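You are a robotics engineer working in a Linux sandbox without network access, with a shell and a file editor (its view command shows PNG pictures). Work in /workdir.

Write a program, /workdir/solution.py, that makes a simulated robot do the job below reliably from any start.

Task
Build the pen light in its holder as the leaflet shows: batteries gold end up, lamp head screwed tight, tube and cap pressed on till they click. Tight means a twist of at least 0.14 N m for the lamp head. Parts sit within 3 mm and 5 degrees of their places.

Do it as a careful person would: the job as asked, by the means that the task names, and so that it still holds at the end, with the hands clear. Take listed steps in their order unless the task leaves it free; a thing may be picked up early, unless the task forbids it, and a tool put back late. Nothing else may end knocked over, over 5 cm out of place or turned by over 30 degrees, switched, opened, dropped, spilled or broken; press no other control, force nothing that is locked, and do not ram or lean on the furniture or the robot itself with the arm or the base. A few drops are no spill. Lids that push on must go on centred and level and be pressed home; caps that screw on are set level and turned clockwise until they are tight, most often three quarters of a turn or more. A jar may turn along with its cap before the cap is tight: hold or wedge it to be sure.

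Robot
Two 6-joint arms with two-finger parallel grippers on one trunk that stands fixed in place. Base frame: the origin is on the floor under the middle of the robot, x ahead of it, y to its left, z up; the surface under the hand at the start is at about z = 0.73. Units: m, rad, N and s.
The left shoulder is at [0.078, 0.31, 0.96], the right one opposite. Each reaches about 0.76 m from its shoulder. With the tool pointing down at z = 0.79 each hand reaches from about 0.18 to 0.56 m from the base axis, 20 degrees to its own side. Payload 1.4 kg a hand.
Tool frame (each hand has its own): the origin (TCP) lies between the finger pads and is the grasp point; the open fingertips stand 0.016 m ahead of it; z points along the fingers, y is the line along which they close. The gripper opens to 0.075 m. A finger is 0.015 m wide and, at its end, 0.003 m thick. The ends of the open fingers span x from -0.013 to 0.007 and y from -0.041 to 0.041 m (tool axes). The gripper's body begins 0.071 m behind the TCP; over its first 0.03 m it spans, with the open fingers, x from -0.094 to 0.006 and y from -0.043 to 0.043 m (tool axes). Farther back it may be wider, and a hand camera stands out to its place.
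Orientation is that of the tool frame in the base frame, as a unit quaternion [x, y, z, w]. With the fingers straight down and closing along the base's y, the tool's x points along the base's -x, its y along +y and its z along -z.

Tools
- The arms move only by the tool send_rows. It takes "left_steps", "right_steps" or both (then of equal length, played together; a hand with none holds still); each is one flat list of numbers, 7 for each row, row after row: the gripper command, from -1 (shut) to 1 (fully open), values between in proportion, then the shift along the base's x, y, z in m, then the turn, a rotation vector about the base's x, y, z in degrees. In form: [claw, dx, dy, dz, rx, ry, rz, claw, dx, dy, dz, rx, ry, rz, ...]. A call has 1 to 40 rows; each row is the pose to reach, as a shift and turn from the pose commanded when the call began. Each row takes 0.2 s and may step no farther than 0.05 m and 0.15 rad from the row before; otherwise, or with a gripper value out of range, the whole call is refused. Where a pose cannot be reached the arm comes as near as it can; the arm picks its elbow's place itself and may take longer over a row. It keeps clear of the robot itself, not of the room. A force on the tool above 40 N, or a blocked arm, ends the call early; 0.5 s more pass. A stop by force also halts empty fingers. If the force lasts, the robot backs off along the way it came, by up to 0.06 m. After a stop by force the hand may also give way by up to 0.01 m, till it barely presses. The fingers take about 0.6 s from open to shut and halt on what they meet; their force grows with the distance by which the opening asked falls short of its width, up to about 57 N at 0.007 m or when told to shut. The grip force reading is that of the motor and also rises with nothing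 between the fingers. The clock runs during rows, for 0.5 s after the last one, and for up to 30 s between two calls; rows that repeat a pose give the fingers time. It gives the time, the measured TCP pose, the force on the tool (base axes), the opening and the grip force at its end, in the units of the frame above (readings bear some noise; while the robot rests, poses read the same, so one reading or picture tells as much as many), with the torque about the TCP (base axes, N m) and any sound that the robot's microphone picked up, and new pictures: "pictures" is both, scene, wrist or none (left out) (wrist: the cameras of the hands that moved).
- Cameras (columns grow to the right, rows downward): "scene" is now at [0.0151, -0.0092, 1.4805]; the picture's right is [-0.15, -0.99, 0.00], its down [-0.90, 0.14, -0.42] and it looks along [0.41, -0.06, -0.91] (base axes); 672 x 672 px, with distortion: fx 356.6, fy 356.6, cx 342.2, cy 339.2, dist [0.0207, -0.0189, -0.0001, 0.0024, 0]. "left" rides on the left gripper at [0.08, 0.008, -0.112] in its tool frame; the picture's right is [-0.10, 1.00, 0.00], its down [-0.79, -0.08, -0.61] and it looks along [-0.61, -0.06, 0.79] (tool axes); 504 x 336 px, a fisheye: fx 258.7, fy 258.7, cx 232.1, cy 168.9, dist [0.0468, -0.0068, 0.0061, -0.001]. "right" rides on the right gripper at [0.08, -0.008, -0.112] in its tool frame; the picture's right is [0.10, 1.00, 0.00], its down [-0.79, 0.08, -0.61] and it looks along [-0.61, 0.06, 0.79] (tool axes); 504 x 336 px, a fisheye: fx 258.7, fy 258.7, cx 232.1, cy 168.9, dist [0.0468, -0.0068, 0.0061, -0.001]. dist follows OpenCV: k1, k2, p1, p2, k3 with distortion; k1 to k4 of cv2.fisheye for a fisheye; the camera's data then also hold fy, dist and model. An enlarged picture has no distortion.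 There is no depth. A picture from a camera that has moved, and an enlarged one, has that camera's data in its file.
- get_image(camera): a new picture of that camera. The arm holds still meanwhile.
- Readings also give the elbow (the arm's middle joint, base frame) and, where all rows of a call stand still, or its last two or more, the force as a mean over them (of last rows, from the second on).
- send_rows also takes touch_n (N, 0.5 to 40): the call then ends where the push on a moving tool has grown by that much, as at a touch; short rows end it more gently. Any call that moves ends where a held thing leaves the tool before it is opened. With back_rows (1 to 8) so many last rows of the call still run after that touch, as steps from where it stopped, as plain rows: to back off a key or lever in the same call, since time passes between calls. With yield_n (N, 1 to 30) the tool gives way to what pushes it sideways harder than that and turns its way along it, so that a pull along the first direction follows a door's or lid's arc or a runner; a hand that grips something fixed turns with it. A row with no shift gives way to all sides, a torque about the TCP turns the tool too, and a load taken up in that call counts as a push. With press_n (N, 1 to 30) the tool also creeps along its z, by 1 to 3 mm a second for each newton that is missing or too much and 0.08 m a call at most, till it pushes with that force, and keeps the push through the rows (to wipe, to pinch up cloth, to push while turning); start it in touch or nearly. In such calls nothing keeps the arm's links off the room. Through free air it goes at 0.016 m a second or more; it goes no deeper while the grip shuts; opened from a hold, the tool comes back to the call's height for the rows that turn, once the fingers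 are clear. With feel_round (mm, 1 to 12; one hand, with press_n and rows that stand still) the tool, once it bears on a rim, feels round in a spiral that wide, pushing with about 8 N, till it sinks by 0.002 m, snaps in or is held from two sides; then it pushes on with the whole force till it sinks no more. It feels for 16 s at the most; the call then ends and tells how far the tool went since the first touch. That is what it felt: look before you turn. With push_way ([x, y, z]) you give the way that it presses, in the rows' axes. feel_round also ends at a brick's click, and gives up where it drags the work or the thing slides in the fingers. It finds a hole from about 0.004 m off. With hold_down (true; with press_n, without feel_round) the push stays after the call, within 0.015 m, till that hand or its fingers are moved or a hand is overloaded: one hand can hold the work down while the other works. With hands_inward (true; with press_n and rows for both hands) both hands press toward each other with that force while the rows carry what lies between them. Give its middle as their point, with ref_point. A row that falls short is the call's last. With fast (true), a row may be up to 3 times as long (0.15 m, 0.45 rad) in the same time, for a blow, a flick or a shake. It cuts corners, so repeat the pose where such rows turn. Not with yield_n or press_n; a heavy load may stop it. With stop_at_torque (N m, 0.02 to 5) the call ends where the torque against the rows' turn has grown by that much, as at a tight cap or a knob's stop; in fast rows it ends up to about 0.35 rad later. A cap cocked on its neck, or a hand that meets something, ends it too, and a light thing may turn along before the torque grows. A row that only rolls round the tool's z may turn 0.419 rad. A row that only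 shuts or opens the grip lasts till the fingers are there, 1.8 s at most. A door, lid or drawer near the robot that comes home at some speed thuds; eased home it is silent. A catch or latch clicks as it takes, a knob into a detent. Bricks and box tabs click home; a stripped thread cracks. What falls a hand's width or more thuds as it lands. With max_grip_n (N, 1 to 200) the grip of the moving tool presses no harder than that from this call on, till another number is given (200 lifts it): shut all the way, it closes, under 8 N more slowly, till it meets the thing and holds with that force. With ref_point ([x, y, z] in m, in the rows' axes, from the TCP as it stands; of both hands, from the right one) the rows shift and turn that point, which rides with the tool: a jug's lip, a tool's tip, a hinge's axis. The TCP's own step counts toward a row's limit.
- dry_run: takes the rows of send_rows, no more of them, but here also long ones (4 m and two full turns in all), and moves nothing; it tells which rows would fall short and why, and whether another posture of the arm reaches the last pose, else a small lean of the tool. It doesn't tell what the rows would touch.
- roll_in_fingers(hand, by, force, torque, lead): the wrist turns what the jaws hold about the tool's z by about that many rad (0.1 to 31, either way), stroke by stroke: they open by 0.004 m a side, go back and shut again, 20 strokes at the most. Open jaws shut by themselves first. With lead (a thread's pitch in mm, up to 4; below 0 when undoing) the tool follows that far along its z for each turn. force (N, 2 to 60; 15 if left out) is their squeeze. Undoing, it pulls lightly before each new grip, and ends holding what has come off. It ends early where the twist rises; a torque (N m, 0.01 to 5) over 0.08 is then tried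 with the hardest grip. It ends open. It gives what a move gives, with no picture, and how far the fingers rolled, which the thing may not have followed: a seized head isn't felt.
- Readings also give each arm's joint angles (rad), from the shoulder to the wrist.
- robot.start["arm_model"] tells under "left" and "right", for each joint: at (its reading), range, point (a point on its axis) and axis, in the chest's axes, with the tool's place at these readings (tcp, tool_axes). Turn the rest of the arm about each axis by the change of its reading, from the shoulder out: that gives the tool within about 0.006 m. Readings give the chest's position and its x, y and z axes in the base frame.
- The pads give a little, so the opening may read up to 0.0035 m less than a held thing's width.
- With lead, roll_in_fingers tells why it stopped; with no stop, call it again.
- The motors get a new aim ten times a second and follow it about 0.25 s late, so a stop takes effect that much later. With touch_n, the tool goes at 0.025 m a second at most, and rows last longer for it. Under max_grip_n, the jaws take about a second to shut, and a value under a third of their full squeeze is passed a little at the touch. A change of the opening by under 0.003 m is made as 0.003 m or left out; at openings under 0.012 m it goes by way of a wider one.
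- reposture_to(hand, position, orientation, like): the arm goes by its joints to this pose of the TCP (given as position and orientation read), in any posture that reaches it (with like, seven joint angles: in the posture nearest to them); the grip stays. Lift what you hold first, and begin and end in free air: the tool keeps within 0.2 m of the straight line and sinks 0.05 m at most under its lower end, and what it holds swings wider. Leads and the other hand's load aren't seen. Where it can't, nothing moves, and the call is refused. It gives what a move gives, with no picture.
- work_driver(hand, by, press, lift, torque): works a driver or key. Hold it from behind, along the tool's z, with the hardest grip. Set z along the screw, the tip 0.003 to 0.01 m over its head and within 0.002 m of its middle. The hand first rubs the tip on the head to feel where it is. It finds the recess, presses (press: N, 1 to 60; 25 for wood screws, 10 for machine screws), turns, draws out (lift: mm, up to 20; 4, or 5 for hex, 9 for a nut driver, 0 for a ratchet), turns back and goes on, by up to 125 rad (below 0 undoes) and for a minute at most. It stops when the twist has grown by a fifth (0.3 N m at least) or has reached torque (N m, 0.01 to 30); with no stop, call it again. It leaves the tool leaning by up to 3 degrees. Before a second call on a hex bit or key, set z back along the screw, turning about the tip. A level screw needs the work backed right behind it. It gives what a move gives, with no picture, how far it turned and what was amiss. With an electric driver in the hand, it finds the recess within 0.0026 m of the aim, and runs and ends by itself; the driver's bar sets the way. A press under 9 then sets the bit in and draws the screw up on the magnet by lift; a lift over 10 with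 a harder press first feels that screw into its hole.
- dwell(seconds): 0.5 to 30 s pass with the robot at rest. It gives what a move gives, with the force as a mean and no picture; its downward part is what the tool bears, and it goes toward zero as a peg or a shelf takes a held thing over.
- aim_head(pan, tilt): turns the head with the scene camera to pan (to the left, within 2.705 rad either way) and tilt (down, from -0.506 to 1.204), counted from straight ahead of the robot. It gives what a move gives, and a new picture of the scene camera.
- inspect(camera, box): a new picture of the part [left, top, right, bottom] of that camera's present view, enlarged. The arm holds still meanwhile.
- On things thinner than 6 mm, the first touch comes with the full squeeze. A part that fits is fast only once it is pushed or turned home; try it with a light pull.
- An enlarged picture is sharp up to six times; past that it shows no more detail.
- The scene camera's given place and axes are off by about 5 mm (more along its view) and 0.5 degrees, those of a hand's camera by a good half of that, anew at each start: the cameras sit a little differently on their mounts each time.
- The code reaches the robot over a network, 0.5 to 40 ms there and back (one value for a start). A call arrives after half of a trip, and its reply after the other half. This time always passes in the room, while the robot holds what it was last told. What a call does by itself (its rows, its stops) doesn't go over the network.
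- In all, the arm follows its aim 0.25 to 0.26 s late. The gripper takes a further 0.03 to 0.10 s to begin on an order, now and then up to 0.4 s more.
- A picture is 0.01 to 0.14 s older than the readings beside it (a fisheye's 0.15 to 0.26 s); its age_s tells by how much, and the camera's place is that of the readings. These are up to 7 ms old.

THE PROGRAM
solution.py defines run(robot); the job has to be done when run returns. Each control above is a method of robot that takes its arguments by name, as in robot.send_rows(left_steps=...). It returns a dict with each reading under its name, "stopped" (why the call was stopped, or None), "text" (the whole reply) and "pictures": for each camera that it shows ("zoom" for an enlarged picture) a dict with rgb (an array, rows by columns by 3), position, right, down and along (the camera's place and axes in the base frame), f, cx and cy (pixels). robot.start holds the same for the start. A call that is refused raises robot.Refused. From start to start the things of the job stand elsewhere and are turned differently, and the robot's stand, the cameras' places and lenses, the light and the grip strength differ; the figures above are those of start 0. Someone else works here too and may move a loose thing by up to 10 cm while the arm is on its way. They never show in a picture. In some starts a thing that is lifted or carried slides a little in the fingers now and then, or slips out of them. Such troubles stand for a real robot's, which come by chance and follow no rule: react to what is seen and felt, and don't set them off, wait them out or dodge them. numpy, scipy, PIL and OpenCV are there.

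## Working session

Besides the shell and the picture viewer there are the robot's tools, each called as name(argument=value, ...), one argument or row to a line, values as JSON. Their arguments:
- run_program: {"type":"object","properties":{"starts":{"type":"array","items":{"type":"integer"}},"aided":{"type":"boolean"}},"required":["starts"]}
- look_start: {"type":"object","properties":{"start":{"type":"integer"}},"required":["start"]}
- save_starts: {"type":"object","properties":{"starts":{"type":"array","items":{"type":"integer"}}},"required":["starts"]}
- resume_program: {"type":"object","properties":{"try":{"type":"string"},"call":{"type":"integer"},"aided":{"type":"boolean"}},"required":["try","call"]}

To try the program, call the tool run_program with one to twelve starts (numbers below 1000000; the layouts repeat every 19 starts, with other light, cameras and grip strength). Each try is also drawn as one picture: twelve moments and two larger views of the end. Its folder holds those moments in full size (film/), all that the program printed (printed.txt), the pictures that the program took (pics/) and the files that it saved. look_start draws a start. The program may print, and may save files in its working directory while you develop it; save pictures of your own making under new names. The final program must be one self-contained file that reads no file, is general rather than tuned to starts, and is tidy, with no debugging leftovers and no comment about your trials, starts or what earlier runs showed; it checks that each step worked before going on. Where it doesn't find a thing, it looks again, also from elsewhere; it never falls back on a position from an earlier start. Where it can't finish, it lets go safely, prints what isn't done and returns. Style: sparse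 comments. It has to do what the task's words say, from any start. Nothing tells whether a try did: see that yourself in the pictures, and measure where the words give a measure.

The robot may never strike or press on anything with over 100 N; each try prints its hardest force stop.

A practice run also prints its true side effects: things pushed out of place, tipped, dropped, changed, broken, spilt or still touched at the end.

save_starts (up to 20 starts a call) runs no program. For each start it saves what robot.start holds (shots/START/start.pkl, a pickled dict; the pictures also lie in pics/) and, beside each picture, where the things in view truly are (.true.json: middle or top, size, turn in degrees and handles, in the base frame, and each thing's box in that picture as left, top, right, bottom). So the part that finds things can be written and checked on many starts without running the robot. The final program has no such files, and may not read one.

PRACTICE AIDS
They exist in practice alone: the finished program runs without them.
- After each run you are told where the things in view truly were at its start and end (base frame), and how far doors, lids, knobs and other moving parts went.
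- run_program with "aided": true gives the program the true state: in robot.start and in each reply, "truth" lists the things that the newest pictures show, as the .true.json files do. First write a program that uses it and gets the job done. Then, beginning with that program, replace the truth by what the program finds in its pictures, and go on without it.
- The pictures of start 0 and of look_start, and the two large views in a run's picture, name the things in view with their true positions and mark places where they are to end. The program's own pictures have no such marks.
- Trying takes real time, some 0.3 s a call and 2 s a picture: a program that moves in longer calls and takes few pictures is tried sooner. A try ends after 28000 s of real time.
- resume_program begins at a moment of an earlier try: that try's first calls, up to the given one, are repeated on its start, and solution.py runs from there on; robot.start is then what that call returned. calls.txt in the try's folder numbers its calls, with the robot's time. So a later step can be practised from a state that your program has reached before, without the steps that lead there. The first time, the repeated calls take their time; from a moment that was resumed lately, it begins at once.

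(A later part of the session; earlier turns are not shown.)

```bash
cd /workdir && sed -n 520,1000p solution.py
```

```text
            axes = body.parent.world[:3, :3] if body.parent else np.eye(3)
            blocks += [sign * pull @ axes, sign * np.cross(points - body.world[:3, 3], pull) @ axes]
        return np.hstack(blocks)

    def flow(self, free):
        return np.stack([self.rows(np.tile(axis, (len(self), 1)), free) for axis in np.eye(2)], 1)


class Fit:
    """Moves the free bodies, within their covariances, till outlines lie on the edges in the views."""

    def __init__(self, free, covariance, occluders):
        self.free, self.occluders = free, occluders
        self.start = [body.T for body in free]
        self.prior = self.information = np.linalg.inv(covariance)
        self.pins = []

    def away(self):
        return np.concatenate([gap(T, body.T) for T, body in zip(self.start, self.free)])

    def undo(self):
        for T, body in zip(self.start, self.free):
            body.T = T

    def step(self, rows, errors, weights):
        rows, errors, weights = np.concatenate(rows), np.concatenate(errors), np.concatenate(weights)
        self.information = self.prior + rows.T @ (rows * weights[:, None])
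        self.shift(np.linalg.solve(self.information, rows.T @ (weights * errors) - self.prior @ self.away()))

    def shift(self, change):
        for body, part in zip(self.free, change.reshape(-1, 6)):
            body.nudge(part)

    def search(self, view, bodies):
        """Tries the warps and shifts of the outlines that the uncertainty allows, and pins them at the best."""
        lines = [line for line in (Outline(view, body, self.occluders) for body in bodies) if len(line)]
        if sum(map(len, lines)) < 12:
            return
        pixels, normal, cue = (np.concatenate([getattr(line, key) for line in lines])
                               for key in ("pixels", "normal", "cue"))
        flow = np.concatenate([line.flow(self.free) for line in lines])
        flow = flow @ np.linalg.cholesky(np.linalg.inv(self.information))
        drift = flow.mean(0)
        _, sizes, modes = np.linalg.svd(np.einsum("na,nak->nk", normal, flow - drift), full_matrices=False)
        sizes, modes = sizes[:4] / np.sqrt(len(cue)) + 1e-9, modes[:4]
        for pitch in 2.5 * 1.2 ** np.arange(20):
            ticks = [np.arange(-int(2.8 * size / pitch), int(2.8 * size / pitch) + 1) * pitch / size for size in sizes]
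            if np.prod([len(t) for t in ticks]) < 700:
                break
        grid = np.stack(np.meshgrid(*ticks), -1).reshape(-1, len(ticks))
        used = modes[[len(t) > 1 for t in ticks]]
        scatter = drift @ drift.T - drift @ used.T @ used @ drift.T + 9 * np.eye(2)
        half = np.minimum(1.8 * np.sqrt(np.diag(scatter)), 110).astype(int)
        shifts = 2.0 * np.stack(np.meshgrid(*(np.arange(-h, h + 1) for h in half)), -1)
        unlikely = 0.004 * ((shifts @ np.linalg.inv(scatter)) * shifts).sum(-1)
        pick = np.linspace(0, len(cue) - 1, min(len(cue), 150)).astype(int)
        sectors = np.round(np.arctan2(normal[pick, 1], normal[pick, 0]) * 12 / np.pi).astype(int) % 24
        maps = [view.response(c, s) for c, s in zip(cue[pick], sectors)]
        (high, wide), size, best = unlikely.shape, len(maps[0]), (-np.inf,)
        for amounts in grid[norm(grid) < 3.3]:
            warp = flow @ (amounts @ modes)
            corners = np.round((pixels + warp)[pick] / 2).astype(int) - half
            total = np.zeros(unlikely.shape, np.float32)
            for (x, y), response in zip(corners.tolist(), maps):
                x0, y0, x1, y1 = max(x, 0), max(y, 0), min(x + wide, size), min(y + high, size)
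                if x1 > x0 and y1 > y0:
                    total[y0 - y:y1 - y, x0 - x:x1 - x] += response[y0:y1, x0:x1]
            total = total / len(pick) - unlikely - 0.004 * amounts @ amounts
            if total.max() > best[0]:
                best = total.max(), pixels + warp + shifts.reshape(-1, 2)[total.argmax()]
        self.pins += zip(lines, np.split(best[1], np.cumsum([len(line) for line in lines])))
        for _ in range(3):
            rows = [line.flow(self.free).reshape(2 * len(line), -1) for line, _ in self.pins]
            errors = [(goal - line.view.project(apply(line.body.world, line.local))).ravel()
                      for line, goal in self.pins]
            self.step(rows, errors, [np.full(len(e), 0.003) for e in errors])

    def refine(self, views, bodies):
        for reach in (6, 5, 4, 3, 2.5, 2, 1.5, 1.5):
            rows, errors, weights = [], [], []
            for line in (Outline(view, body, self.occluders) for view in views for body in bodies):
                if len(line):
                    offset, clear = line.offsets(reach)
                    rows.append(line.rows(line.normal, self.free))
                    errors.append(offset)
                    weights.append(0.5 * clear / (1 + (offset / reach) ** 2) ** 2 / reach)
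            if rows:
                self.step(rows, errors, weights)


class Belief:
    """The joint covariance of all that is estimated, six numbers for each member."""

    def __init__(self):
        self.members, self.cov = [], np.zeros((0, 0))

    def index(self, *members):
        return np.concatenate([6 * self.members.index(member) + np.arange(6) for member in members])

    def block(self, *members):
        at = self.index(*members)
        return self.cov[np.ix_(at, at)]

    def loosen(self, member, cov):
        at = self.index(member)
        self.cov[np.ix_(at, at)] += cov

    def reset(self, member, cov):
        if member not in self.members:
            self.members.append(member)
            self.cov = np.pad(self.cov, (0, 6))
        self.carry(member, [member], np.zeros((6, 6)), cov)

    def drop(self, member):
        others = [other for other in self.members if other is not member]
        self.cov, self.members = self.block(*others), others

    def carry(self, member, sources, weights, noise):
        """The member's error becomes a weighted sum of the sources' errors, plus noise."""
        to, of = self.index(member), self.index(*sources)
        self.cov[to] = weights @ self.cov[of]
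        self.cov[:, to] = self.cov[:, of] @ weights.T
        self.loosen(member, noise)

    def fit(self, bodies, occluders):
        involved = [link for body in bodies for link in body.lineage()]
        free = [member for member in self.members if member in involved]
        return Fit(free, self.block(*free), occluders)

    def absorb(self, fit):
        gain = self.cov[:, self.index(*fit.free)] @ fit.prior
        for member, step in zip(self.members, (gain @ fit.away()).reshape(-1, 6)):
            if member not in fit.free:
                member.nudge(step)
        self.cov = self.cov - gain @ (self.block(*fit.free) - np.linalg.inv(fit.information)) @ gain.T
        self.cov = (self.cov + self.cov.T) / 2


# ---------------------------------------------------------------- cameras and arms

TABLE_COLOUR = np.array([161.0, 148.0, 110.0])
STIFFNESS = np.array([80.0, 80, 80, 10, 10, 10])  # N m per rad
FRICTION = np.array([0.008, 0.029, 0.022, 0.021, 0.016, 0.016])  # rad that a joint trails its command
SAG = np.array([0, -0.005, -0.005, 0, 0, 0])
BACKLASH = np.array([0.003, 0.001, 0.001, 0.002, 0.002, 0.002])
SHOULDER_DOWN = np.eye(6)[1]
STRETCHED = BEND + 0.45  # with the elbow straighter than this, it and the shoulder move only in jerks
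SLACK = spread(1.5, 0.25)  # of the hand's true pose, beyond what the arm's calibration explains
OPEN = 0.075


class Setback(Exception):
    """A step went wrong and may be tried again."""


class Resistance(Setback):
    """A turn was stopped by what it works against."""


class Camera(Body):
    def __init__(self, robot, name, picture, hand=None):
        u, _, v = np.linalg.svd(np.stack([picture[axis] for axis in ("right", "down", "along")], 1))
        super().__init__(None, pose(picture["position"], u @ v))
        self.attach(hand)
        self.robot, self.name, self.lens = robot, name, picture
        rgb = np.asarray(picture["rgb"])
        self.size = np.array(rgb.shape[1::-1])
        spots = self.pixels(np.mgrid[0.22:0.75:30j, -0.6:0.6:60j, TABLE:1].reshape(3, -1).T).astype(int)
        spots = spots[((spots >= 0) & (spots < self.size)).all(1)]
        colours = rgb[spots[:, 1], spots[:, 0]] + 1.0
        gain = TABLE_COLOUR / np.median(colours[colours.sum(1) > 0.7 * np.median(colours.sum(1))], 0)
        self.gain = gain / gain.mean()

    def pixels(self, points):
        """Roughly where points lie in the whole picture."""
        local = apply(inv(self.world), points)
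        angle = np.minimum(np.arctan2(norm(local[..., :2]), local[..., 2]), 1.5)[..., None]
        radius = angle if self.lens.get("model") == "fisheye" else np.tan(angle)
        return [self.lens["cx"], self.lens["cy"]] + self.lens["f"] * radius * unit(local[..., :2])

    def view(self, point, radius):
        half = self.lens["f"] * radius / norm(point - self.world[:3, 3])
        half = np.clip(half, self.size[0] / 12, self.size.min() / 2 - 1)
        middle = np.clip(self.pixels(point), half + 0.5, self.size - half - 0.5)
        reply = self.robot.inspect(camera=self.name, box=np.r_[middle - half, middle + half].tolist())
        return View(reply["pictures"]["zoom"], self, self.gain)


class Arm:
    """q holds the joints as read and aim as commanded; hand is where the tool is believed to truly be."""

    def __init__(self, robot, side, belief, arms):
        self.robot, self.side, self.belief, self.arms = robot, side, belief, arms
        self.q = self.aim = self.joints_in(robot.start)
        self.offset, self.sag, self.friction = np.zeros(6), SAG, FRICTION
        self.rocking = np.full(6, 1.8)
        self.opening, self.width, self.held, self.snapped = OPEN, OPEN, None, False
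        self.hand = Body(palm_shape(), tool_pose(side, self.q))
        self.fingers = [Body(finger_shape(sign), pose(), self.hand) for sign in (1, -1)]
        self.camera = Camera(robot, side, robot.start["pictures"][side], self.hand)
        self.foot = Body(None, pose())
        belief.reset(self, np.diag(np.radians([0.7, 0.6, 0.8, 4, 1.5, 2.5]) ** 2))
        belief.reset(self.foot, spread([15, 12, 7], 0))
        belief.reset(self.camera, spread(2.5, 0.25))
        belief.reset(self.hand, SLACK)
        belief.carry(self.hand, [self.foot, self], np.c_[np.eye(6), jacobian(side, self.q)], SLACK)
        self.read(robot.start)

    @property
    def other(self):
        return next(arm for arm in self.arms if arm is not self)

    @property
    def gripping(self):
        return self.width > self.opening + 0.004

    def nudge(self, step):
        self.offset = self.offset + step

    def joints_in(self, reply):
        angles, mirror = reply[self.side + "_joint angles"], 1 if self.side == "right" else -1
        return np.array([mirror * angles[0], angles[1], angles[3], angles[4],
                         mirror * (np.pi / 2 - angles[5]), mirror * angles[6]])

    def pose_at(self, q):
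        return self.foot.T @ tool_pose(self.side, q + self.offset)

    def readings_for(self, poses):
        return joints_for(self.side, inv(self.foot.T) @ poses) - self.offset

    def joints(self, T):
        """The readings at which the hand truly has the pose T, going by where it truly is now."""
        q = self.readings_for(moved(T, gap(self.hand.T, self.pose_at(self.q))))
        if not ((q > Q_LOW + 0.02) & (q < Q_HIGH - 0.02)).all():
            raise Setback("a pose is out of reach")
        return q

    def rates(self, point):
        """How a point that rides with the hand moves with each joint."""
        _, points, axes = chain(self.side, self.q + self.offset)
        return np.cross(axes, point - points).T

    def read(self, reply, driven=False):
        old, new = self.q, self.joints_in(reply)
        new = np.where(driven | (np.abs(new - old) > 0.0035), new, old)  # an idle joint only rattles
        keep = np.exp(-np.abs(new - old).sum())
        self.hand.T = moved(self.pose_at(new), keep * gap(self.pose_at(old), self.hand.T))
        before, after = (jacobian(self.side, q + self.offset) for q in (old, new))
        weights = np.c_[keep * np.eye(6), (1 - keep) * np.eye(6), after - keep * before]
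        noise = (1 - keep ** 2) * SLACK + after * (driven * BACKLASH) ** 2 @ after.T
        self.belief.carry(self.hand, [self.hand, self.foot, self], weights, noise)
        self.q, self.reply, self.width = new, reply, reply[self.side + "_width"]
        for finger, sign in zip(self.fingers, (1, -1)):
            finger.T = pose([0, sign * self.width / 2, 0])

    def strides(self, start, end):
        step = gap(tool_pose(self.side, start), tool_pose(self.side, end))
        return np.linspace(start, end, int(max(norm(step[:3]) / 0.045, norm(step[3:]) / 0.14)) + 2)[1:]

    def play(self, path, **options):
        """Commands a row for each set of joint angles, or more where one would be too long."""
        path = np.clip([self.aim, *path], Q_LOW + 0.005, Q_HIGH - 0.005)
        path = np.concatenate([self.strides(*pair) for pair in zip(path, path[1:])])
        for at in range(0, len(path), 40):
            start, rows = tool_pose(self.side, self.aim), []
            for q in path[at:at + 40]:
                step = gap(start, tool_pose(self.side, q))
                rows += [2 * self.opening / OPEN - 1, *step[:3], *np.degrees(step[3:])]
            try:
                reply = self.robot.send_rows(**{self.side + "_steps": [float(x) for x in rows]}, **options)
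            except self.robot.Refused as refusal:
                raise Setback(f"a move was refused: {refusal}") from refusal
            self.read(reply, np.abs(path - self.q - self.sag).max(0) > 0.8 * self.friction)
            self.snapped |= "snap" in reply["text"] or "click" in reply["text"]
            stop = reply["stopped"] or "out of reach" * ("out of reach" in reply["text"])
            self.aim = q
            if stop:
                self.rebase(reply)
                self.other.rebase(reply)
            if self.held and ("left the tool" in stop or self.width < 0.003):
                name, self.held = self.held.kind.name, None
                raise Setback(f"the {name} slipped out of the fingers")
            if stop:
                resisted = "torque" in stop or "blocked" in stop
                raise (Resistance if resisted else Setback)(f"the {self.side} arm: {stop}")

    def rebase(self, reply):
        """A call that ends early leaves the command unknown. Sets it to where the arm is."""
        self.aim = self.joints_in(reply)
        T = tool_pose(self.side, self.aim)
        with suppress(self.robot.Refused):
            self.read(self.robot.reposture_to(
                hand=self.side, position=T[:3, 3].tolist(), like=list(reply[self.side + "_joint angles"]),
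                orientation=Rotation.from_matrix(T[:3, :3]).as_quat().tolist()))

    def move(self, *stops, pace=1.0, rest=2, **options):
        """Commands straight joint paths through the stops, eased at both ends of each."""
        path = [self.aim]
        for stop in stops:
            start = path[-1]
            speeds = np.array([jacobian(self.side, q) @ (stop - start) for q in np.linspace(start, stop, 4)])
            count = int(max(norm(speeds[:, :3]).max() / 0.03, norm(speeds[:, 3:]).max() / 0.09) / pace) + 1
            share = np.arange(1, count + 1)[:, None] / count
            path += list(start + (stop - start) * share ** 2 * (3 - 2 * share))
        self.play(path[1:] + path[-1:] * rest, **options)

    def follow(self, *goals, force=0, **options):
        """Takes the joints through the goals, commanding each ahead by what its friction takes."""
        path = np.array([self.q, *goals])
        ways = np.clip(np.diff(path, axis=0) / 0.001, -1, 1)
        leads = self.sag + self.friction * ways + [self.lean(q, PAD, force) for q in goals]
        self.move(self.q + leads[0], *(path[1:] + leads), **options)
        return ways[-1]

    def catch_up(self, goal):
        """Commands those joints further that friction has left short of the goal."""
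        for _ in range(2):
            short = goal - self.q
            short *= (np.abs(short) > 0.008) & (short * (self.aim - self.q - self.sag) > 0)
            if short.any():
                self.move(self.aim + np.clip(short, -0.025, 0.025), pace=0.5)

    def sweep(self, *goals):
        """Follows a path through free air, and learns the friction from where the lighter joints stop."""
        way = self.follow(*goals).astype(int) * [1, 0, 1, 1, 1, 1]
        short = np.clip(goals[-1] - self.q, -0.01, 0.01)
        self.sag = self.sag + 0.15 * short * way ** 2
        self.friction = np.clip(self.friction + 0.15 * short * way, 0.6 * FRICTION, 1.6 * FRICTION)
        self.catch_up(goals[-1])

    def slide(self, T):
        """Moves the hand slowly and straight toward a true pose. Gives the joints aimed at."""
        step = gap(self.hand.T, T)
        count = int(max(norm(step[:3]) / 0.008, np.abs(self.joints(T) - self.q).max() / 0.025)) + 1
        goals = [self.joints(moved(self.hand.T, step * (k + 1) / count)) for k in range(count)]
        self.follow(*goals, pace=0.5)
        return goals[-1]

    def glide(self, T):
        self.catch_up(self.slide(T))

    def over(self, goal, height):
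        """The pose from which lowering the shoulder by that height leads to the goal."""
        twist = jacobian(self.side, self.joints(goal) + self.offset)[:, 1]
        return moved(goal, twist * height / twist[2])

    def trim(self, goal, tip, within):
        """Aims a point of the tool from just over its goal, so that lowering the shoulder takes it there.

        True if there was nothing to correct."""
        for count in range(4):
            here = apply(self.hand.T, tip)
            way, rates = apply(goal, tip) - here, self.rates(here)
            level = (np.eye(3) - np.outer(rates[:, 1] / rates[2, 1], UP))[:2]
            miss, effects = level @ way, level @ rates[:, 3:5]
            askew = norm(gap(self.hand.T, self.over(goal, -way[2]))[3:5])
            if norm(miss) < within and askew < 0.04 and 0.001 < -way[2] < 0.016:
                return count == 0
            change = np.linalg.solve(effects, miss)
            if askew + norm(change) < 0.04 and 0.003 < rates[2, 3:5] @ change - way[2] < 0.015:
                needed = norm((effects * change).T) > 0.45 * within
                self.settle(self.q + [0, 0, 0, *change, 0], np.array([3, 4])[needed])
            else:
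                if not 0.004 < (self.q - self.joints(goal))[1] * rates[2, 1] < 0.014:
                    self.glide(self.over(goal, 0.009))
                self.settle(self.joints(goal), [0, 2, 3, 4, 5])
        return False

    def dip(self, goal):
        """Inches the shoulder at least as low as the goal needs, and the wrist till the fingers point at it."""
        for within in np.linspace(0.0007, 0.0025, 30):
            here, axes, change = apply(self.hand.T, PAD), goal[:3, :3].T, np.zeros(6)
            way, rates = axes @ (apply(goal, PAD) - here), axes @ self.rates(here)
            change[[1, 3, 4]] = np.linalg.solve(rates[:, [1, 3, 4]], way)
            if change[1] < 0.002:
                change[[1, 3, 4]] = 0, *np.linalg.solve(rates[:2, 3:5], way[:2])
            sense = np.sign(change) * (norm((rates * change).T) > within)
            if not sense.any():
                break
            slack = np.maximum(0.5 * self.friction - sense * (self.aim - self.q - self.sag), 0)
            self.move(self.aim + sense * (slack + np.clip(np.abs(change), 0.003, 0.012)), pace=0.2)

    def turn(self, T, centre, angles, **options):
        """Takes the hand through the pose T turned by each angle about an upright axis."""
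        self.follow(*(self.joints(pose(centre) @ spin(angle) @ pose(-centre) @ T) for angle in angles), **options)

    def settle(self, goal, joints):
        """Rocks the commands of some joints ever less about their goal, so that friction leaves them there."""
        chosen = np.isin(np.arange(6), joints)
        middle = np.where(chosen, goal, self.q) + self.sag
        swings = np.linspace(self.rocking, 0.8, 14) * chosen * self.friction * [1, 1, -1, 1, -1, 1]
        wanted = goal - self.q
        self.play([(self.aim + middle) / 2, middle, *(middle + swing * (-1) ** k for k, swing in enumerate(swings)),
                   middle, middle])
        short = chosen * (goal - self.q)
        stuck = chosen & (np.abs(short - wanted) < 0.25 * np.abs(wanted))
        self.rocking = np.clip(self.rocking + 0.25 * stuck - 0.03 * chosen, 1.8, 2.6)
        self.sag = self.sag + 0.5 * np.clip(short, -0.02, 0.02)

    def lower(self, depth, force=4, within=0.001):
        """Lowers the tool by the shoulder alone, or till it meets about that force.

        If the shoulder has just gone down, the lead that it needed then is the measure of its friction."""
        begin = apply(self.hand.T, PAD)
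        rate = -self.rates(begin)[2, 1]
        lead = friction = (self.aim - self.q - self.sag)[1]
        if lead < 0.6 * FRICTION[1]:
            lead, friction = 0.7 * FRICTION[1], 1.25 * FRICTION[1]
        aim = self.q + self.sag + lead * SHOULDER_DOWN
        for _ in range(9):
            left = apply(self.hand.T, PAD)[2] - begin[2] + depth
            if left < within or (aim - self.q - self.sag)[1] > friction + force * rate / STIFFNESS[1]:
                break
            before, aim = aim, aim + max(left / rate, 0.003) * SHOULDER_DOWN
            self.move(*np.linspace(before, aim, 4))

    def lean(self, q, point, force):
        """How far the commands must lie beyond the joints to bear straight down at a point of the tool."""
        T, points, axes = chain(self.side, q + self.offset)
        return -force * np.cross(axes, apply(T, point) - points)[:, 2] / STIFFNESS

    def push(self, point, way, forces):
        """Lowers a point of the tool that far and bears down on it with each force in turn. True at a click."""
        start = self.q + self.sag
        start[1] += self.friction[1] - way / self.rates(point)[2, 1]
        lean = 1.12 * self.lean(self.q, apply(inv(self.hand.T), point), 1)  # the links give a little too
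        for force in forces:
            ramp = np.arange(0, force + 1, 2)
            with suppress(Setback):
                self.play(start + np.outer([*ramp, force, *ramp[::-1]], lean))
            if self.snapped:
                return True
        return False

    def relax(self):
        self.move(self.q + self.sag, pace=0.5)

    def set_jaws(self, opening, squeeze=200):
        self.opening = min(opening, OPEN)
        self.play([self.aim] * 3, max_grip_n=squeeze)


# ---------------------------------------------------------------- finding things

BENCH = np.array([[0.21, -0.66], [0.9, 0.66]])
BENCH_MIDDLE = np.array([0.5, 0, TABLE])
CELL = 0.006
ON_TABLE = spread([4, 4, 0.1], [0.2, 0.2, 6])
IN_HOLDER = spread([0.7, 0.7, 0.1], [0.5, 0.5, 1])


def slippage(part):
    """The covariance of a held part's pose: it slides between the pads and pivots about them."""
    lever = np.eye(6)
    lever[:3, 3:] = np.cross(np.eye(3), part.T[:3, 3] - PAD).T
    return lever @ spread([2.2, 0.3, 2.2], [0.7, 2.5, 0.7]) @ lever.T


def within_reach(point):
    near = min(norm((point - shoulder)[:2]) for shoulder in SHOULDER.values()) < 0.76
    return near and (point[:2] > BENCH[0] - 0.07).all() and (point[:2] < BENCH[1]).all()


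def grown(mask, pixels):
    return cv2.dilate(np.uint8(mask > 0), np.ones((2 * pixels + 1, 2 * pixels + 1))) > 0


class Survey:
    """A picture of the bench, split by how its colours differ from the table's."""

    def __init__(self, view, table=None):
        spots = view.project(np.mgrid[0.25:0.7:20j, -0.4:0.4:30j, TABLE:1].reshape(3, 1, -1).T)
        self.view, self.table = view, np.median(view.sample(view.rgb, spots), 0) if table is None else table
        logs = np.log((view.rgb + 6) / (self.table + 6))
        red, blue, light = logs[..., 0] - logs[..., 1], logs[..., 2] - logs[..., 1], logs.mean(2)
        masks = {"pink": (red > 0.25) & (blue > 0.12),
                 "dark": ((light < -0.9) | (light < -0.5) & (blue > 0.03)) & (np.abs(red) < 0.25),
                 "glass": (blue > 0.15) & (blue < 0.5) & (red < -0.04) & (red > -0.25) & (light > -0.6),
                 "green": (red < -0.1) & (blue < 0),
                 "gold": blue - red < -0.3,
                 "wood": (red + 0.1 * light > 0.05) & (blue < -0.05),
```

```bash
cd /workdir && sed -n 1000,1450p solution.py
```

```text
                 "wood": (red + 0.1 * light > 0.05) & (blue < -0.05),
                 "other": (blue > 0.14) | (red < -0.12) | (light < -1)}
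        self.masks = {name: ~grown(~grown(mask, 1), 1) for name, mask in masks.items()}
        patches = ndimage.label(self.masks["wood"] | grown(self.masks["green"], 2))[0]
        self.masks["block"] = np.isin(patches, patches[self.masks["green"]])

    def stamp(self, body, family):
        """Weights that favour the colour on a body and its absence round it, and their corner."""
        marks = self.view.draw([body] + family)
        around = grown(marks, 3)
        left, top, wide, high = cv2.boundingRect(np.uint8(around))
        inside, around = (mask[top:top + high, left:left + wide] for mask in (marks == 1, around))
        rim = around & ~inside
        return inside / max(inside.sum(), 1) - rim / max(rim.sum(), 1), left, top

    def patches(self, colour, known):
        return np.where(grown(self.view.draw(known), 1), 0.4, self.masks[colour]).astype(np.float32)

    def likeness(self, body, family, patches):
        stamp, left, top = self.stamp(body, family)
        return (stamp * patches[top:top + stamp.shape[0], left:left + stamp.shape[1]]).sum()

    def share(self, colour, points):
        """How many of the points show the colour, from 0 to 1."""
        return self.view.sample(np.uint8(self.masks[colour]), self.view.project(points[None])).mean()

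    def candidates(self, body, family, patches):
        """Poses on the table whose silhouettes match the patches, best first."""
        view, found = self.view, []
        _, _, stats, middles = cv2.connectedComponentsWithStats(np.uint8(patches == 1))
        for (x, y, wide, high, area), middle in zip(stats[1:], middles[1:]):
            if area < 10 or not within_reach(view.on_level([middle[0], y + high], TABLE)):
                continue
            for T in body.kind.resting_poses(10):
                body.T = pose(TABLE * UP) @ T
                level = body.middle[2]
                body.nudge(view.on_level(middle, level) - body.middle)
                stamp, left, top = self.stamp(body, family)
                if not 0 < 0.15 * (stamp > 0).sum() < area:
                    break
                anchor = np.clip(np.round(middle).astype(int) - [left, top], 0, np.array(stamp.shape[::-1]) - 1)
                margin = max(stamp.shape)
                x0, y0, x1, y1 = (max(edge - out, 0) for out in (margin, margin // 4) for edge in (x, y))
                match = cv2.filter2D(patches[y0:y + high + margin, x0:x + wide + margin], -1, stamp,
                                     anchor=anchor.tolist())
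                window = match[y1 - y0:y - y0 + high + margin // 4, x1 - x0:x - x0 + wide + margin // 4]
                _, score, _, best = cv2.minMaxLoc(window)
                body.nudge(view.on_level(np.add(best, [x1, y1]), level) - body.middle)
                if score > 0.3 and within_reach(body.middle):
                    found.append((score, body.T))
        return [T for _, T in sorted(found, key=lambda pair: -pair[0])]

    def obstacles(self, known, hands):
        """For cells over the bench, the distance to whatever else may be standing on it."""
        view = self.view
        unknown = ~(grown(view.draw(known), 3) | grown(view.draw(hands), 25))
        low, tall = (ndimage.binary_opening(mask & unknown, iterations=2)
                     for mask in (self.masks["wood"] | self.masks["other"], self.masks["other"]))
        low = ndimage.binary_closing(low, iterations=6)
        cells = np.moveaxis(np.mgrid[BENCH[0, 0]:BENCH[1, 0]:CELL, BENCH[0, 1]:BENCH[1, 1]:CELL, 0:1], 0, -1)[:, :, 0]
        layers = []
        for height in np.arange(0, 0.3, CELL):
            mask = low if height < 0.065 else tall
            layers.append(view.sample(mask.astype(np.uint8), view.project(cells + (TABLE + height) * UP)) > 0)
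        filled = np.logical_and.accumulate(np.stack(layers, -1), -1)
        return ndimage.distance_transform_edt(~filled) * CELL - CELL / 2


class Scene:
    """What is known of the bench, kept up to date by pictures."""

    def __init__(self, robot):
        self.belief, self.arms = Belief(), []
        self.arms += [Arm(robot, side, self.belief, self.arms) for side in SIDES]
        self.camera = Camera(robot, "scene", robot.aim_head(pan=0, tilt=0.95)["pictures"]["scene"])
        self.belief.reset(self.camera, spread(3.5, 0.35))
        self.things = []
        self.distances = None

    @property
    def hands(self):
        return [body for arm in self.arms for body in [arm.hand] + arm.fingers]

    def add(self, body, cov):
        self.things.append(body)
        self.belief.reset(body, cov)
        return body

    def forget(self, body):
        for thing in self.family(body):
            self.things.remove(thing)
            self.belief.drop(thing)

    def family(self, body):
        return [thing for thing in self.things if body in thing.lineage()]

    def loose(self, kind):
        """A thing of that kind that isn't built in, or None."""
        return next((thing for thing in self.things if thing.kind is kind and thing.loose), None)

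    def tally(self, views, bodies):
        """How many points of the bodies' outlines the views confirm, and of how many."""
        lines = [Outline(view, body, self.things + self.hands) for view in views for body in bodies]
        return sum(line.support() * len(line) for line in lines), max(sum(map(len, lines)), 20)

    def match(self, views, *groups):
        bodies = sum(groups, [])
        fit = self.belief.fit(bodies + [view.camera for view in views], self.things + self.hands)
        for view in views:
            for group in groups:
                fit.search(view, group)
        fit.refine(views, bodies)
        return fit

    def confirm(self, views, *groups, need=0.55):
        """Learns from the views if they show each group of bodies about where it is expected."""
        belief = self.belief
        links = [link for body in sum(groups, [view.camera for view in views]) for link in body.lineage()]
        shaky = [(arm.hand, spread(0.3, 0.07)) for arm in self.arms if arm.hand in links]
        shaky += [(arm.held, slippage(arm.held) / 50) for arm in self.arms if arm.held in links]
        settled, best = belief.cov, None
        for doubt in (1, 200):
            belief.cov = settled.copy()
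            for body, cov in shaky:
                belief.loosen(body, doubt * cov)
            fit = self.match(views, *groups)
            support = min(np.divide(*self.tally(views, group)) for group in groups)
            if support >= need:
                best, need = (fit, fit.away(), belief.cov), support + 0.06
            fit.undo()
            if support > 0.85 or not shaky:
                break
        belief.cov = settled
        if best:
            fit, change, belief.cov = best
            fit.shift(change)
            belief.absorb(fit)
        return best is not None

    def close_up(self, camera, bodies, margin=0.025):
        points = np.concatenate([apply(body.world, body.shape.corners) for body in bodies])
        middle = (points.min(0) + points.max(0)) / 2
        return camera.view(middle, norm(points - middle).max() + margin)

    def see(self, camera, *groups, need=0.55):
        return self.confirm([self.close_up(camera, sum(groups, []))], *groups, need=need)

    def find(self, survey, kind):
        """Looks closer at the likeliest places of a thing, and adds it where it fits best."""
        known = self.things + self.hands
        body = self.add(Part(kind, pose()), ON_TABLE)
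        family = [self.add(Part(GRIP, NECK, body), IN_HOLDER)] if kind is HOLDER else []
        candidates = survey.candidates(body, family, survey.patches(kind.colour, known))
        for _ in range(7):
            if not candidates:
                break
            middles = np.array([Body(body.shape, T).middle for T in candidates])
            spots = survey.view.on_level(survey.view.project(middles), TABLE)
            near, tilts = norm(spots - spots[0]) < 0.04, np.round([T[2, 2] for T in candidates], 1)
            close = Survey(survey.view.camera.view(middles[0], 0.16), survey.table)
            patches, tried = close.patches(kind.colour, known), []
            for k in np.concatenate([np.flatnonzero(near & (tilts == tilt))[:8] for tilt in set(tilts)]):
                body.T = candidates[k]
                fit = self.match([close.view], [body] + family)
                seen, count = self.tally([close.view], [body] + family)
                tried.append((k, 2 * seen - count, count, close.likeness(body, family, patches), body.T[2, 2]))
                fit.undo()
            ks, edges, counts, likeness, upright = np.transpose(tried)
            best = np.argmax(edges / counts.max() + 2 * likeness + 0.15 * upright)
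            body.T = candidates[int(ks[best])]
            if likeness[best] > 0.4 and self.confirm([close.view], [body] + family):
                for slot in SLOTS * (kind is BLOCK):
                    if close.share("green", apply(body.T @ slot, ring(0.002, 0.014))) > 0.3:
                        self.add(Part(BATTERY, slot, body), spread([0.4, 0.4, 0.1], 1.5))
                return
            candidates = [T for T, done in zip(candidates, near) if not done]
        self.forget(body)

    def search(self, survey):
        """Looks for whatever isn't accounted for."""
        for kind in (LINER, HOLDER, BLOCK, HEAD, TUBE, CAP, BATTERY):
            if sum(thing.kind is kind for thing in self.things) < (len(CHAMBERS) if kind is BATTERY else 1):
                self.find(survey, kind)

    def take_stock(self):
        """Looks over the bench, and finds anew what is no longer where it was."""
        survey = Survey(self.camera.view(BENCH_MIDDLE, 0.56))
        for thing in [thing for thing in self.things if not thing.parent and thing.kind is not HOLDER]:
            family = self.family(thing)
            others = [other for other in self.things + self.hands if other not in family]
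            if survey.likeness(thing, family[1:], survey.patches(thing.kind.colour, others)) < 0.3:
                self.forget(thing)
        self.search(survey)
        self.distances = survey.obstacles(self.things, self.hands)

    def seated(self, kind, base, T, way=0.0):
        """Adds the part of that kind if it is seen on the base, near the pose T or up to that way over it."""
        stack = base.lineage()
        self.belief.loosen(stack[-2], IN_HOLDER)
        part = self.add(Part(kind, T, base), spread(0.5, 1))
        if kind is BATTERY:
            view = self.close_up(self.camera, stack)
            self.confirm([view], stack)
            there = Survey(view, TABLE_COLOUR).share("gold", apply(part.world, ring(0.0035, kind.height))) > 0.4
        else:
            cameras = [arm.camera for arm in self.arms] + [self.camera]
            for rise in np.linspace(0, way, int(way / 0.036) + 1, endpoint=False):
                part.T = raised(T, rise)
                self.belief.reset(part, spread([1, 1, np.clip(600 * way, 4, 20)], [2, 2, 0]))
                there = sum(self.see(camera, stack, [part], need=0.5) for camera in cameras) >= 2
                if there:
                    break
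        if not there:
            self.forget(part)
        return part if there else None


# ---------------------------------------------------------------- planning grasps and ways

SPIN_STEP = 6
SPINS = np.array([spin(angle) for angle in range(0, 360, SPIN_STEP)])
PALM_POINTS, FINGER_POINTS = palm_shape().cloud(0.022), finger_shape(1).cloud(0.02)
WRIST_POINTS = Shape().box(-92, -30, -29, 29, -29, 29, ANY).cloud(0.04)
FOREARM_POINTS = Shape().box(-28, 28, -32, 32, -150, 25, ANY).cloud(0.04)
HOVER = 0.035
EASY_MARGIN = np.array([0.4, 0.4, 0.41, 0.4, 0.5, 0.4])  # rad from the joints' limits
LEAST_MARGIN = np.array([0.08, 0.08, 0.05, 0.08, 0.18, 0.08])

# start and goal are the part's poses, grasp is the tool's pose in the part's frame.
Plan = namedtuple("Plan", "cost arm grasp start goal", defaults=(np.inf, None, None, None, None))


def hand_points(opening):
    finger = FINGER_POINTS + [0, opening / 2, 0]
    return np.r_[PALM_POINTS, finger, finger * [1, -1, 1]]


def wide_enough(kind):
    return 2 * kind.radius + 0.02


def apply_each(poses, points):
    return points @ poses[:, :3, :3].transpose(0, 2, 1) + poses[:, None, :3, 3]


def arm_points(arm, poses, local):
    """For each tool pose, where these points of the tool lie, and points of the wrist and forearm."""
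    wrists, bends = wrist_pose(arm.side, poses), np.nan_to_num(joints_for(arm.side, poses)[:, 3:4]) + BEND
    forearms = wrists @ pose(-WRIST * UP)
    forearms[:, :3, :3] = wrists[:, :3, :3] @ Rotation.from_euler("y", -bends).as_matrix()
    return np.hstack([apply_each(poses, local), apply_each(wrists, WRIST_POINTS), apply_each(forearms, FOREARM_POINTS)])


def blindness(arm, sights):
    """A cost for lines of sight, given as points in the tool frame, that the hand is in the way of."""
    return 100 * np.clip(0.025 - arm.hand.shape.distance(sights).min(1), 0, 0.035)


def ways_round(part, T):
    """Poses that differ from T only by the part's symmetry."""
    ends = [pose(), part.kind.end_for_end] if part.reversible else [pose()]
    return np.concatenate([T @ end @ SPINS for end in ends])


@lru_cache
def grasps(kind):
    """Tool poses in the part's frame, each with its cost."""
    turns = tool_axes(0, np.arange(-180, 180, 4 if kind.height > 0.04 else 1.5))
    options = [(pose(height * UP - R @ pad, R), cost) for height, pad, cost in kind.holds for R in turns]
    return [(grasp, cost) for grasp, cost in options if kind.shape.distance(apply(grasp, PALM_POINTS)).min() > 0.01]


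class Planner:
    def __init__(self, scene):
        self.scene = scene
        self.failures = []  # arms and tool poses that didn't get round a part

    def room(self, points, ignored):
        """How far the points lie from whatever is on the table, or from just under its top."""
        scene = self.scene
        cells = np.moveaxis((points - np.r_[BENCH[0], TABLE]) / CELL, -1, 0)
        free = ndimage.map_coordinates(scene.distances, cells, order=1, mode="nearest")
        free = np.minimum(free, points[..., 2] - TABLE + 0.003)
        for body in scene.things + scene.hands:
            if not any(link in ignored for link in body.lineage()):
                near = norm(points - body.middle) < body.radius + 0.04
                free[near] = np.minimum(free[near], body.shape.distance(apply(inv(body.world), points[near])))
        return free

    def strain(self, arm, poses, seat=None):
        """A cost that grows as the joints near their limits, at the poses or hovering over them."""
        motions = seat.approach(arm) if seat else [pose(HOVER * UP)]
        q = arm.readings_for(np.array([poses] + [motion @ poses for motion in motions]))
        margin = np.nan_to_num(np.minimum(q - Q_LOW, Q_HIGH - q)).min(0)
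        tight = np.maximum(EASY_MARGIN - margin, 0) ** 2
        cost = (25 * tight + 200 * tight ** 2).sum(-1) + 0.3 * q[0, ..., 4] ** 2
        return np.where((margin > LEAST_MARGIN).all(-1), cost, np.inf)

    def costs(self, arm, poses, part, seat=None):
        """The strain of each tool pose, and a cost for coming close to anything but the part."""
        cost = self.strain(arm, poses, seat)
        fine = np.isfinite(cost)
        if fine.any():
            points = arm_points(arm, poses[fine], hand_points(wide_enough(part.kind)))
            doubt = np.minimum(0.001 + 0.07 * norm(points - apply_each(poses[fine], PAD_END[None])), 0.016)
            spare = (self.room(points, [arm.hand, part]) / doubt).min(1)
            cost[fine] += np.where(spare > 0.5, 3 * np.maximum(2 - spare, 0) ** 2, np.inf)
        for failed, T in self.failures:
            cost += 4 * (failed is arm) * (np.abs((poses - T) * [1, 1, 1, 6]).max((1, 2)) < 0.35)
        return cost

    def carrier(self, part, goals, seat=None, sweep=0, care=1.0):
        """A function that gives the best way to bring the part from a pose to one of the goals.

        sweep: by how many degrees it is to be turned clockwise there.
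        care: how much a firm hold counts, and views of the part's lower end."""
        holds, hold_costs = map(np.array, zip(*grasps(part.kind)))
        options = []
        for arm in self.scene.arms:
            seen = np.linalg.inv(holds @ arm.camera.T)
            aside = np.clip(-np.arctan2(seen[:, 1, 3], seen[:, 2, 3]) - 0.5, 0, 0.4)
            end_on = (unit(seen[:, :3, 3]) * seen[:, :3, 2]).sum(1) ** 16
            costs = care * (hold_costs + 15 * aside + 5 * end_on)
            least = costs + self.strain(arm, goals @ holds[:, None], seat).min(1)
            options += [(least[k], costs[k], arm, k) for k in np.flatnonzero(np.isfinite(least))]
        options.sort(key=lambda option: option[0])

        @lru_cache(None)
        def leaving(arm, k):
            poses, sight = goals @ holds[k], np.linspace(goals[0, :3, 3], arm.other.camera.world[:3, 3], 20)
            costs = self.costs(arm, poses, part, seat)
            if seat:
                costs += blindness(arm, (sight - poses[:, None, :3, 3]) @ poses[:, :3, :3])
            costs = np.max([np.roll(costs, n) for n in range(round(sweep / SPIN_STEP) + 1)], 0)
            return costs.min(), goals[costs.argmin()]

        def carry(start, limit=np.inf):
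            starts, best = ways_round(part, start), Plan(limit)
            for least, cost, arm, k in options:
                if least >= best.cost:
                    break
                strain = self.strain(arm, starts @ holds[k]).min()
                if least + strain < best.cost and cost + leaving(arm, k)[0] + strain < best.cost:
                    taking, (onward, goal) = self.costs(arm, starts @ holds[k], part), leaving(arm, k)
                    if cost + taking.min() + onward < best.cost:
                        best = Plan(cost + taking.min() + onward, arm, holds[k], starts[taking.argmin()], goal)
            return best

        return carry

    def in_place(self, part):
        """The best way to take hold of a part where it is."""
        plan = self.carrier(part, part.world @ SPINS)(part.world)
        if not plan.arm:
            raise Setback(f"there is no room to take hold of the {part.kind.name}")
        return plan._replace(start=plan.goal)

    def from_above(self, part):
        """The best way to bring the fingertips just over the middle of the part's top."""
        starts, plans = part.world @ SPINS, []
        for arm, tilt in product(self.scene.arms, range(20, 70, 5)):
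            grasp = pose((part.kind.height + 0.006) * UP, tool_axes(0, tilt)) @ pose(-FINGERTIP)
            costs = self.costs(arm, starts @ grasp, part) + 0.3 * tilt
            plans += [Plan(cost, arm, grasp, start) for cost, start in zip(costs, starts) if np.isfinite(cost)]
        if not plans:
            raise Setback(f"there is no room over the {part.kind.name}")
        return min(plans, key=lambda plan: plan.cost)

    def vantage(self, arm, point, sink, turn):
        """Joints at which the hand's camera has a close, level view, while the other hand may sink and turn."""
        other, R, rise = arm.other, tool_axes(0, 52), TABLE + 0.205 - point[2]
        stands = [pose([-away, 0, rise] - R @ arm.camera.T[:3, 3], R) for away in (0.27, 0.32, 0.38)]
        poses = np.concatenate([pose(point) @ SPINS @ stand for stand in stands])
        eyes, points = (poses @ arm.camera.T)[:, :3, 3], arm_points(arm, poses, hand_points(OPEN))
        points = np.hstack([apply(pose(point + up * UP) @ spin(angle), points - point)
                            for up in {0, sink} for angle in {0, turn}])
        room = self.room(points, [arm.hand]).min(1)
        costs = (self.strain(arm, poses) + 100 * np.maximum(0.06 - room, 0) + 10 * norm(eyes - point)
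                 + blindness(other, apply(inv(other.hand.T), np.linspace(point, eyes, 20, axis=1)))
                 + (unit(eyes - point) @ unit(other.camera.world[:3, 3] - point)) ** 2)
        return arm.joints(poses[costs.argmin()]) if costs.min() < 8 else arm.q

    def berths(self, part):
        """Poses in which the part can be left on a free spot of the table, each with a cost."""
        grid = np.mgrid[0.32:0.58:0.04, -0.4:0.41:0.04, TABLE:1].reshape(3, -1).T
        rings = np.array([ring(radius, 0.012, count=24) for radius in np.arange(0, 0.11, 0.015)])
        free = self.room(grid[:, None, None] + rings, [part] + self.scene.hands).min(2) > 0.014
        sizes, spots = 0.015 * np.logical_and.accumulate(free, 1).sum(1), []
        for k in np.argsort(0.05 * norm(np.abs(grid) - [0.42, 0.2, TABLE]) - sizes):
            if sizes[k] > part.radius + 0.01 and all(norm(grid[k] - spot) > 0.11 for spot in spots):
                spots.append(grid[k])
        slim = part.kind.height / part.kind.radius
        return [(pose(spot) @ T, 0.25 * T[2, 2] ** 2 * slim + 3 * (1 - T[2, 2]) / slim)
                for spot in spots[:6] for T in part.kind.resting_poses(30, part.reversible)]

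    def detour(self, part, carry_on, limit):
        """The best way to lay the part where it can be taken better. The cost includes the way on from there."""
        carry_back, best = self.carrier(part, ways_round(part, part.world), care=0.3), Plan(limit)
        for T, cost in sorted(self.berths(part), key=lambda berth: berth[1]):
            back = carry_back(T, best.cost - cost)
            if back.arm:
                cost += back.cost + carry_on(T, min(best.cost - cost - back.cost, 40)).cost
                if cost < best.cost - 0.01:
                    best = back._replace(cost=cost, start=back.goal, goal=back.start)
        return best

    def berth_for_held(self, arm):
        part, best = arm.held, (np.inf, None)
        for T, cost in self.berths(part):
            goals = ways_round(part, T)
            costs = cost + self.costs(arm, raised(goals, 0.004) @ inv(part.T), part)
            if costs.min() < best[0]:
                best = costs.min(), goals[costs.argmin()]
        if best[1] is None:
            raise Setback(f"there is no room to put the {part.kind.name} down")
        return best[1]

    def route(self, arm, goal):
        """Joint stops that lead to the goal, with the arm lifted at the shoulder as far as is needed."""
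        local = hand_points(arm.width)
        if arm.held:
            local = np.r_[local, apply(arm.held.T, arm.held.shape.cloud(0.015))]

        def clearance(path):
            poses = np.array([arm.pose_at(q) for q in path])
            return poses[:, :3, 3], self.room(arm_points(arm, poses, local), [arm.hand]).min(1)

        ends = list(zip(*clearance([arm.q, goal])))

        def shortfall(a, b, count):
            places, room = clearance(np.linspace(a, b, count))
            wanted = np.min([clear - 0.004 + 0.15 * norm(places - end) for end, clear in ends], 0)
            return max((np.minimum(wanted, 0.035) - room).max(), 0)

        lifts = np.outer([0, 0.08, 0.18, 0.3, 0.45, 0.65], -SHOULDER_DOWN)
        outs, ins = ([(q + lift, shortfall(q, q + lift, 8), -lift[1]) for lift in lifts] for q in (arm.q, goal))
        routes = [(max(bad_out, bad_in, shortfall(a, b, 24)) + 0.003 * (up + down), a, b)
                  for a, bad_out, up in outs for b, bad_in, down in ins]
        return [*min(routes, key=lambda route: route[0])[1:], goal]


# ---------------------------------------------------------------- handling parts

ENTERED, SHORTFALL = 0.003, 0.009
TRIAL_TURNS = np.array([0, 2, 1, 3, 2, 0]) / 3
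TRIAL_SHIFTS = [*np.zeros((3, 3)), *ring(0.0005, 0, count=3)]


def leaning(arm, T, degrees):
    """The pose leant toward the arm."""
    inward = unit((SHOULDER[arm.side] - T[:3, 3]) * [1, 1, 0])
```

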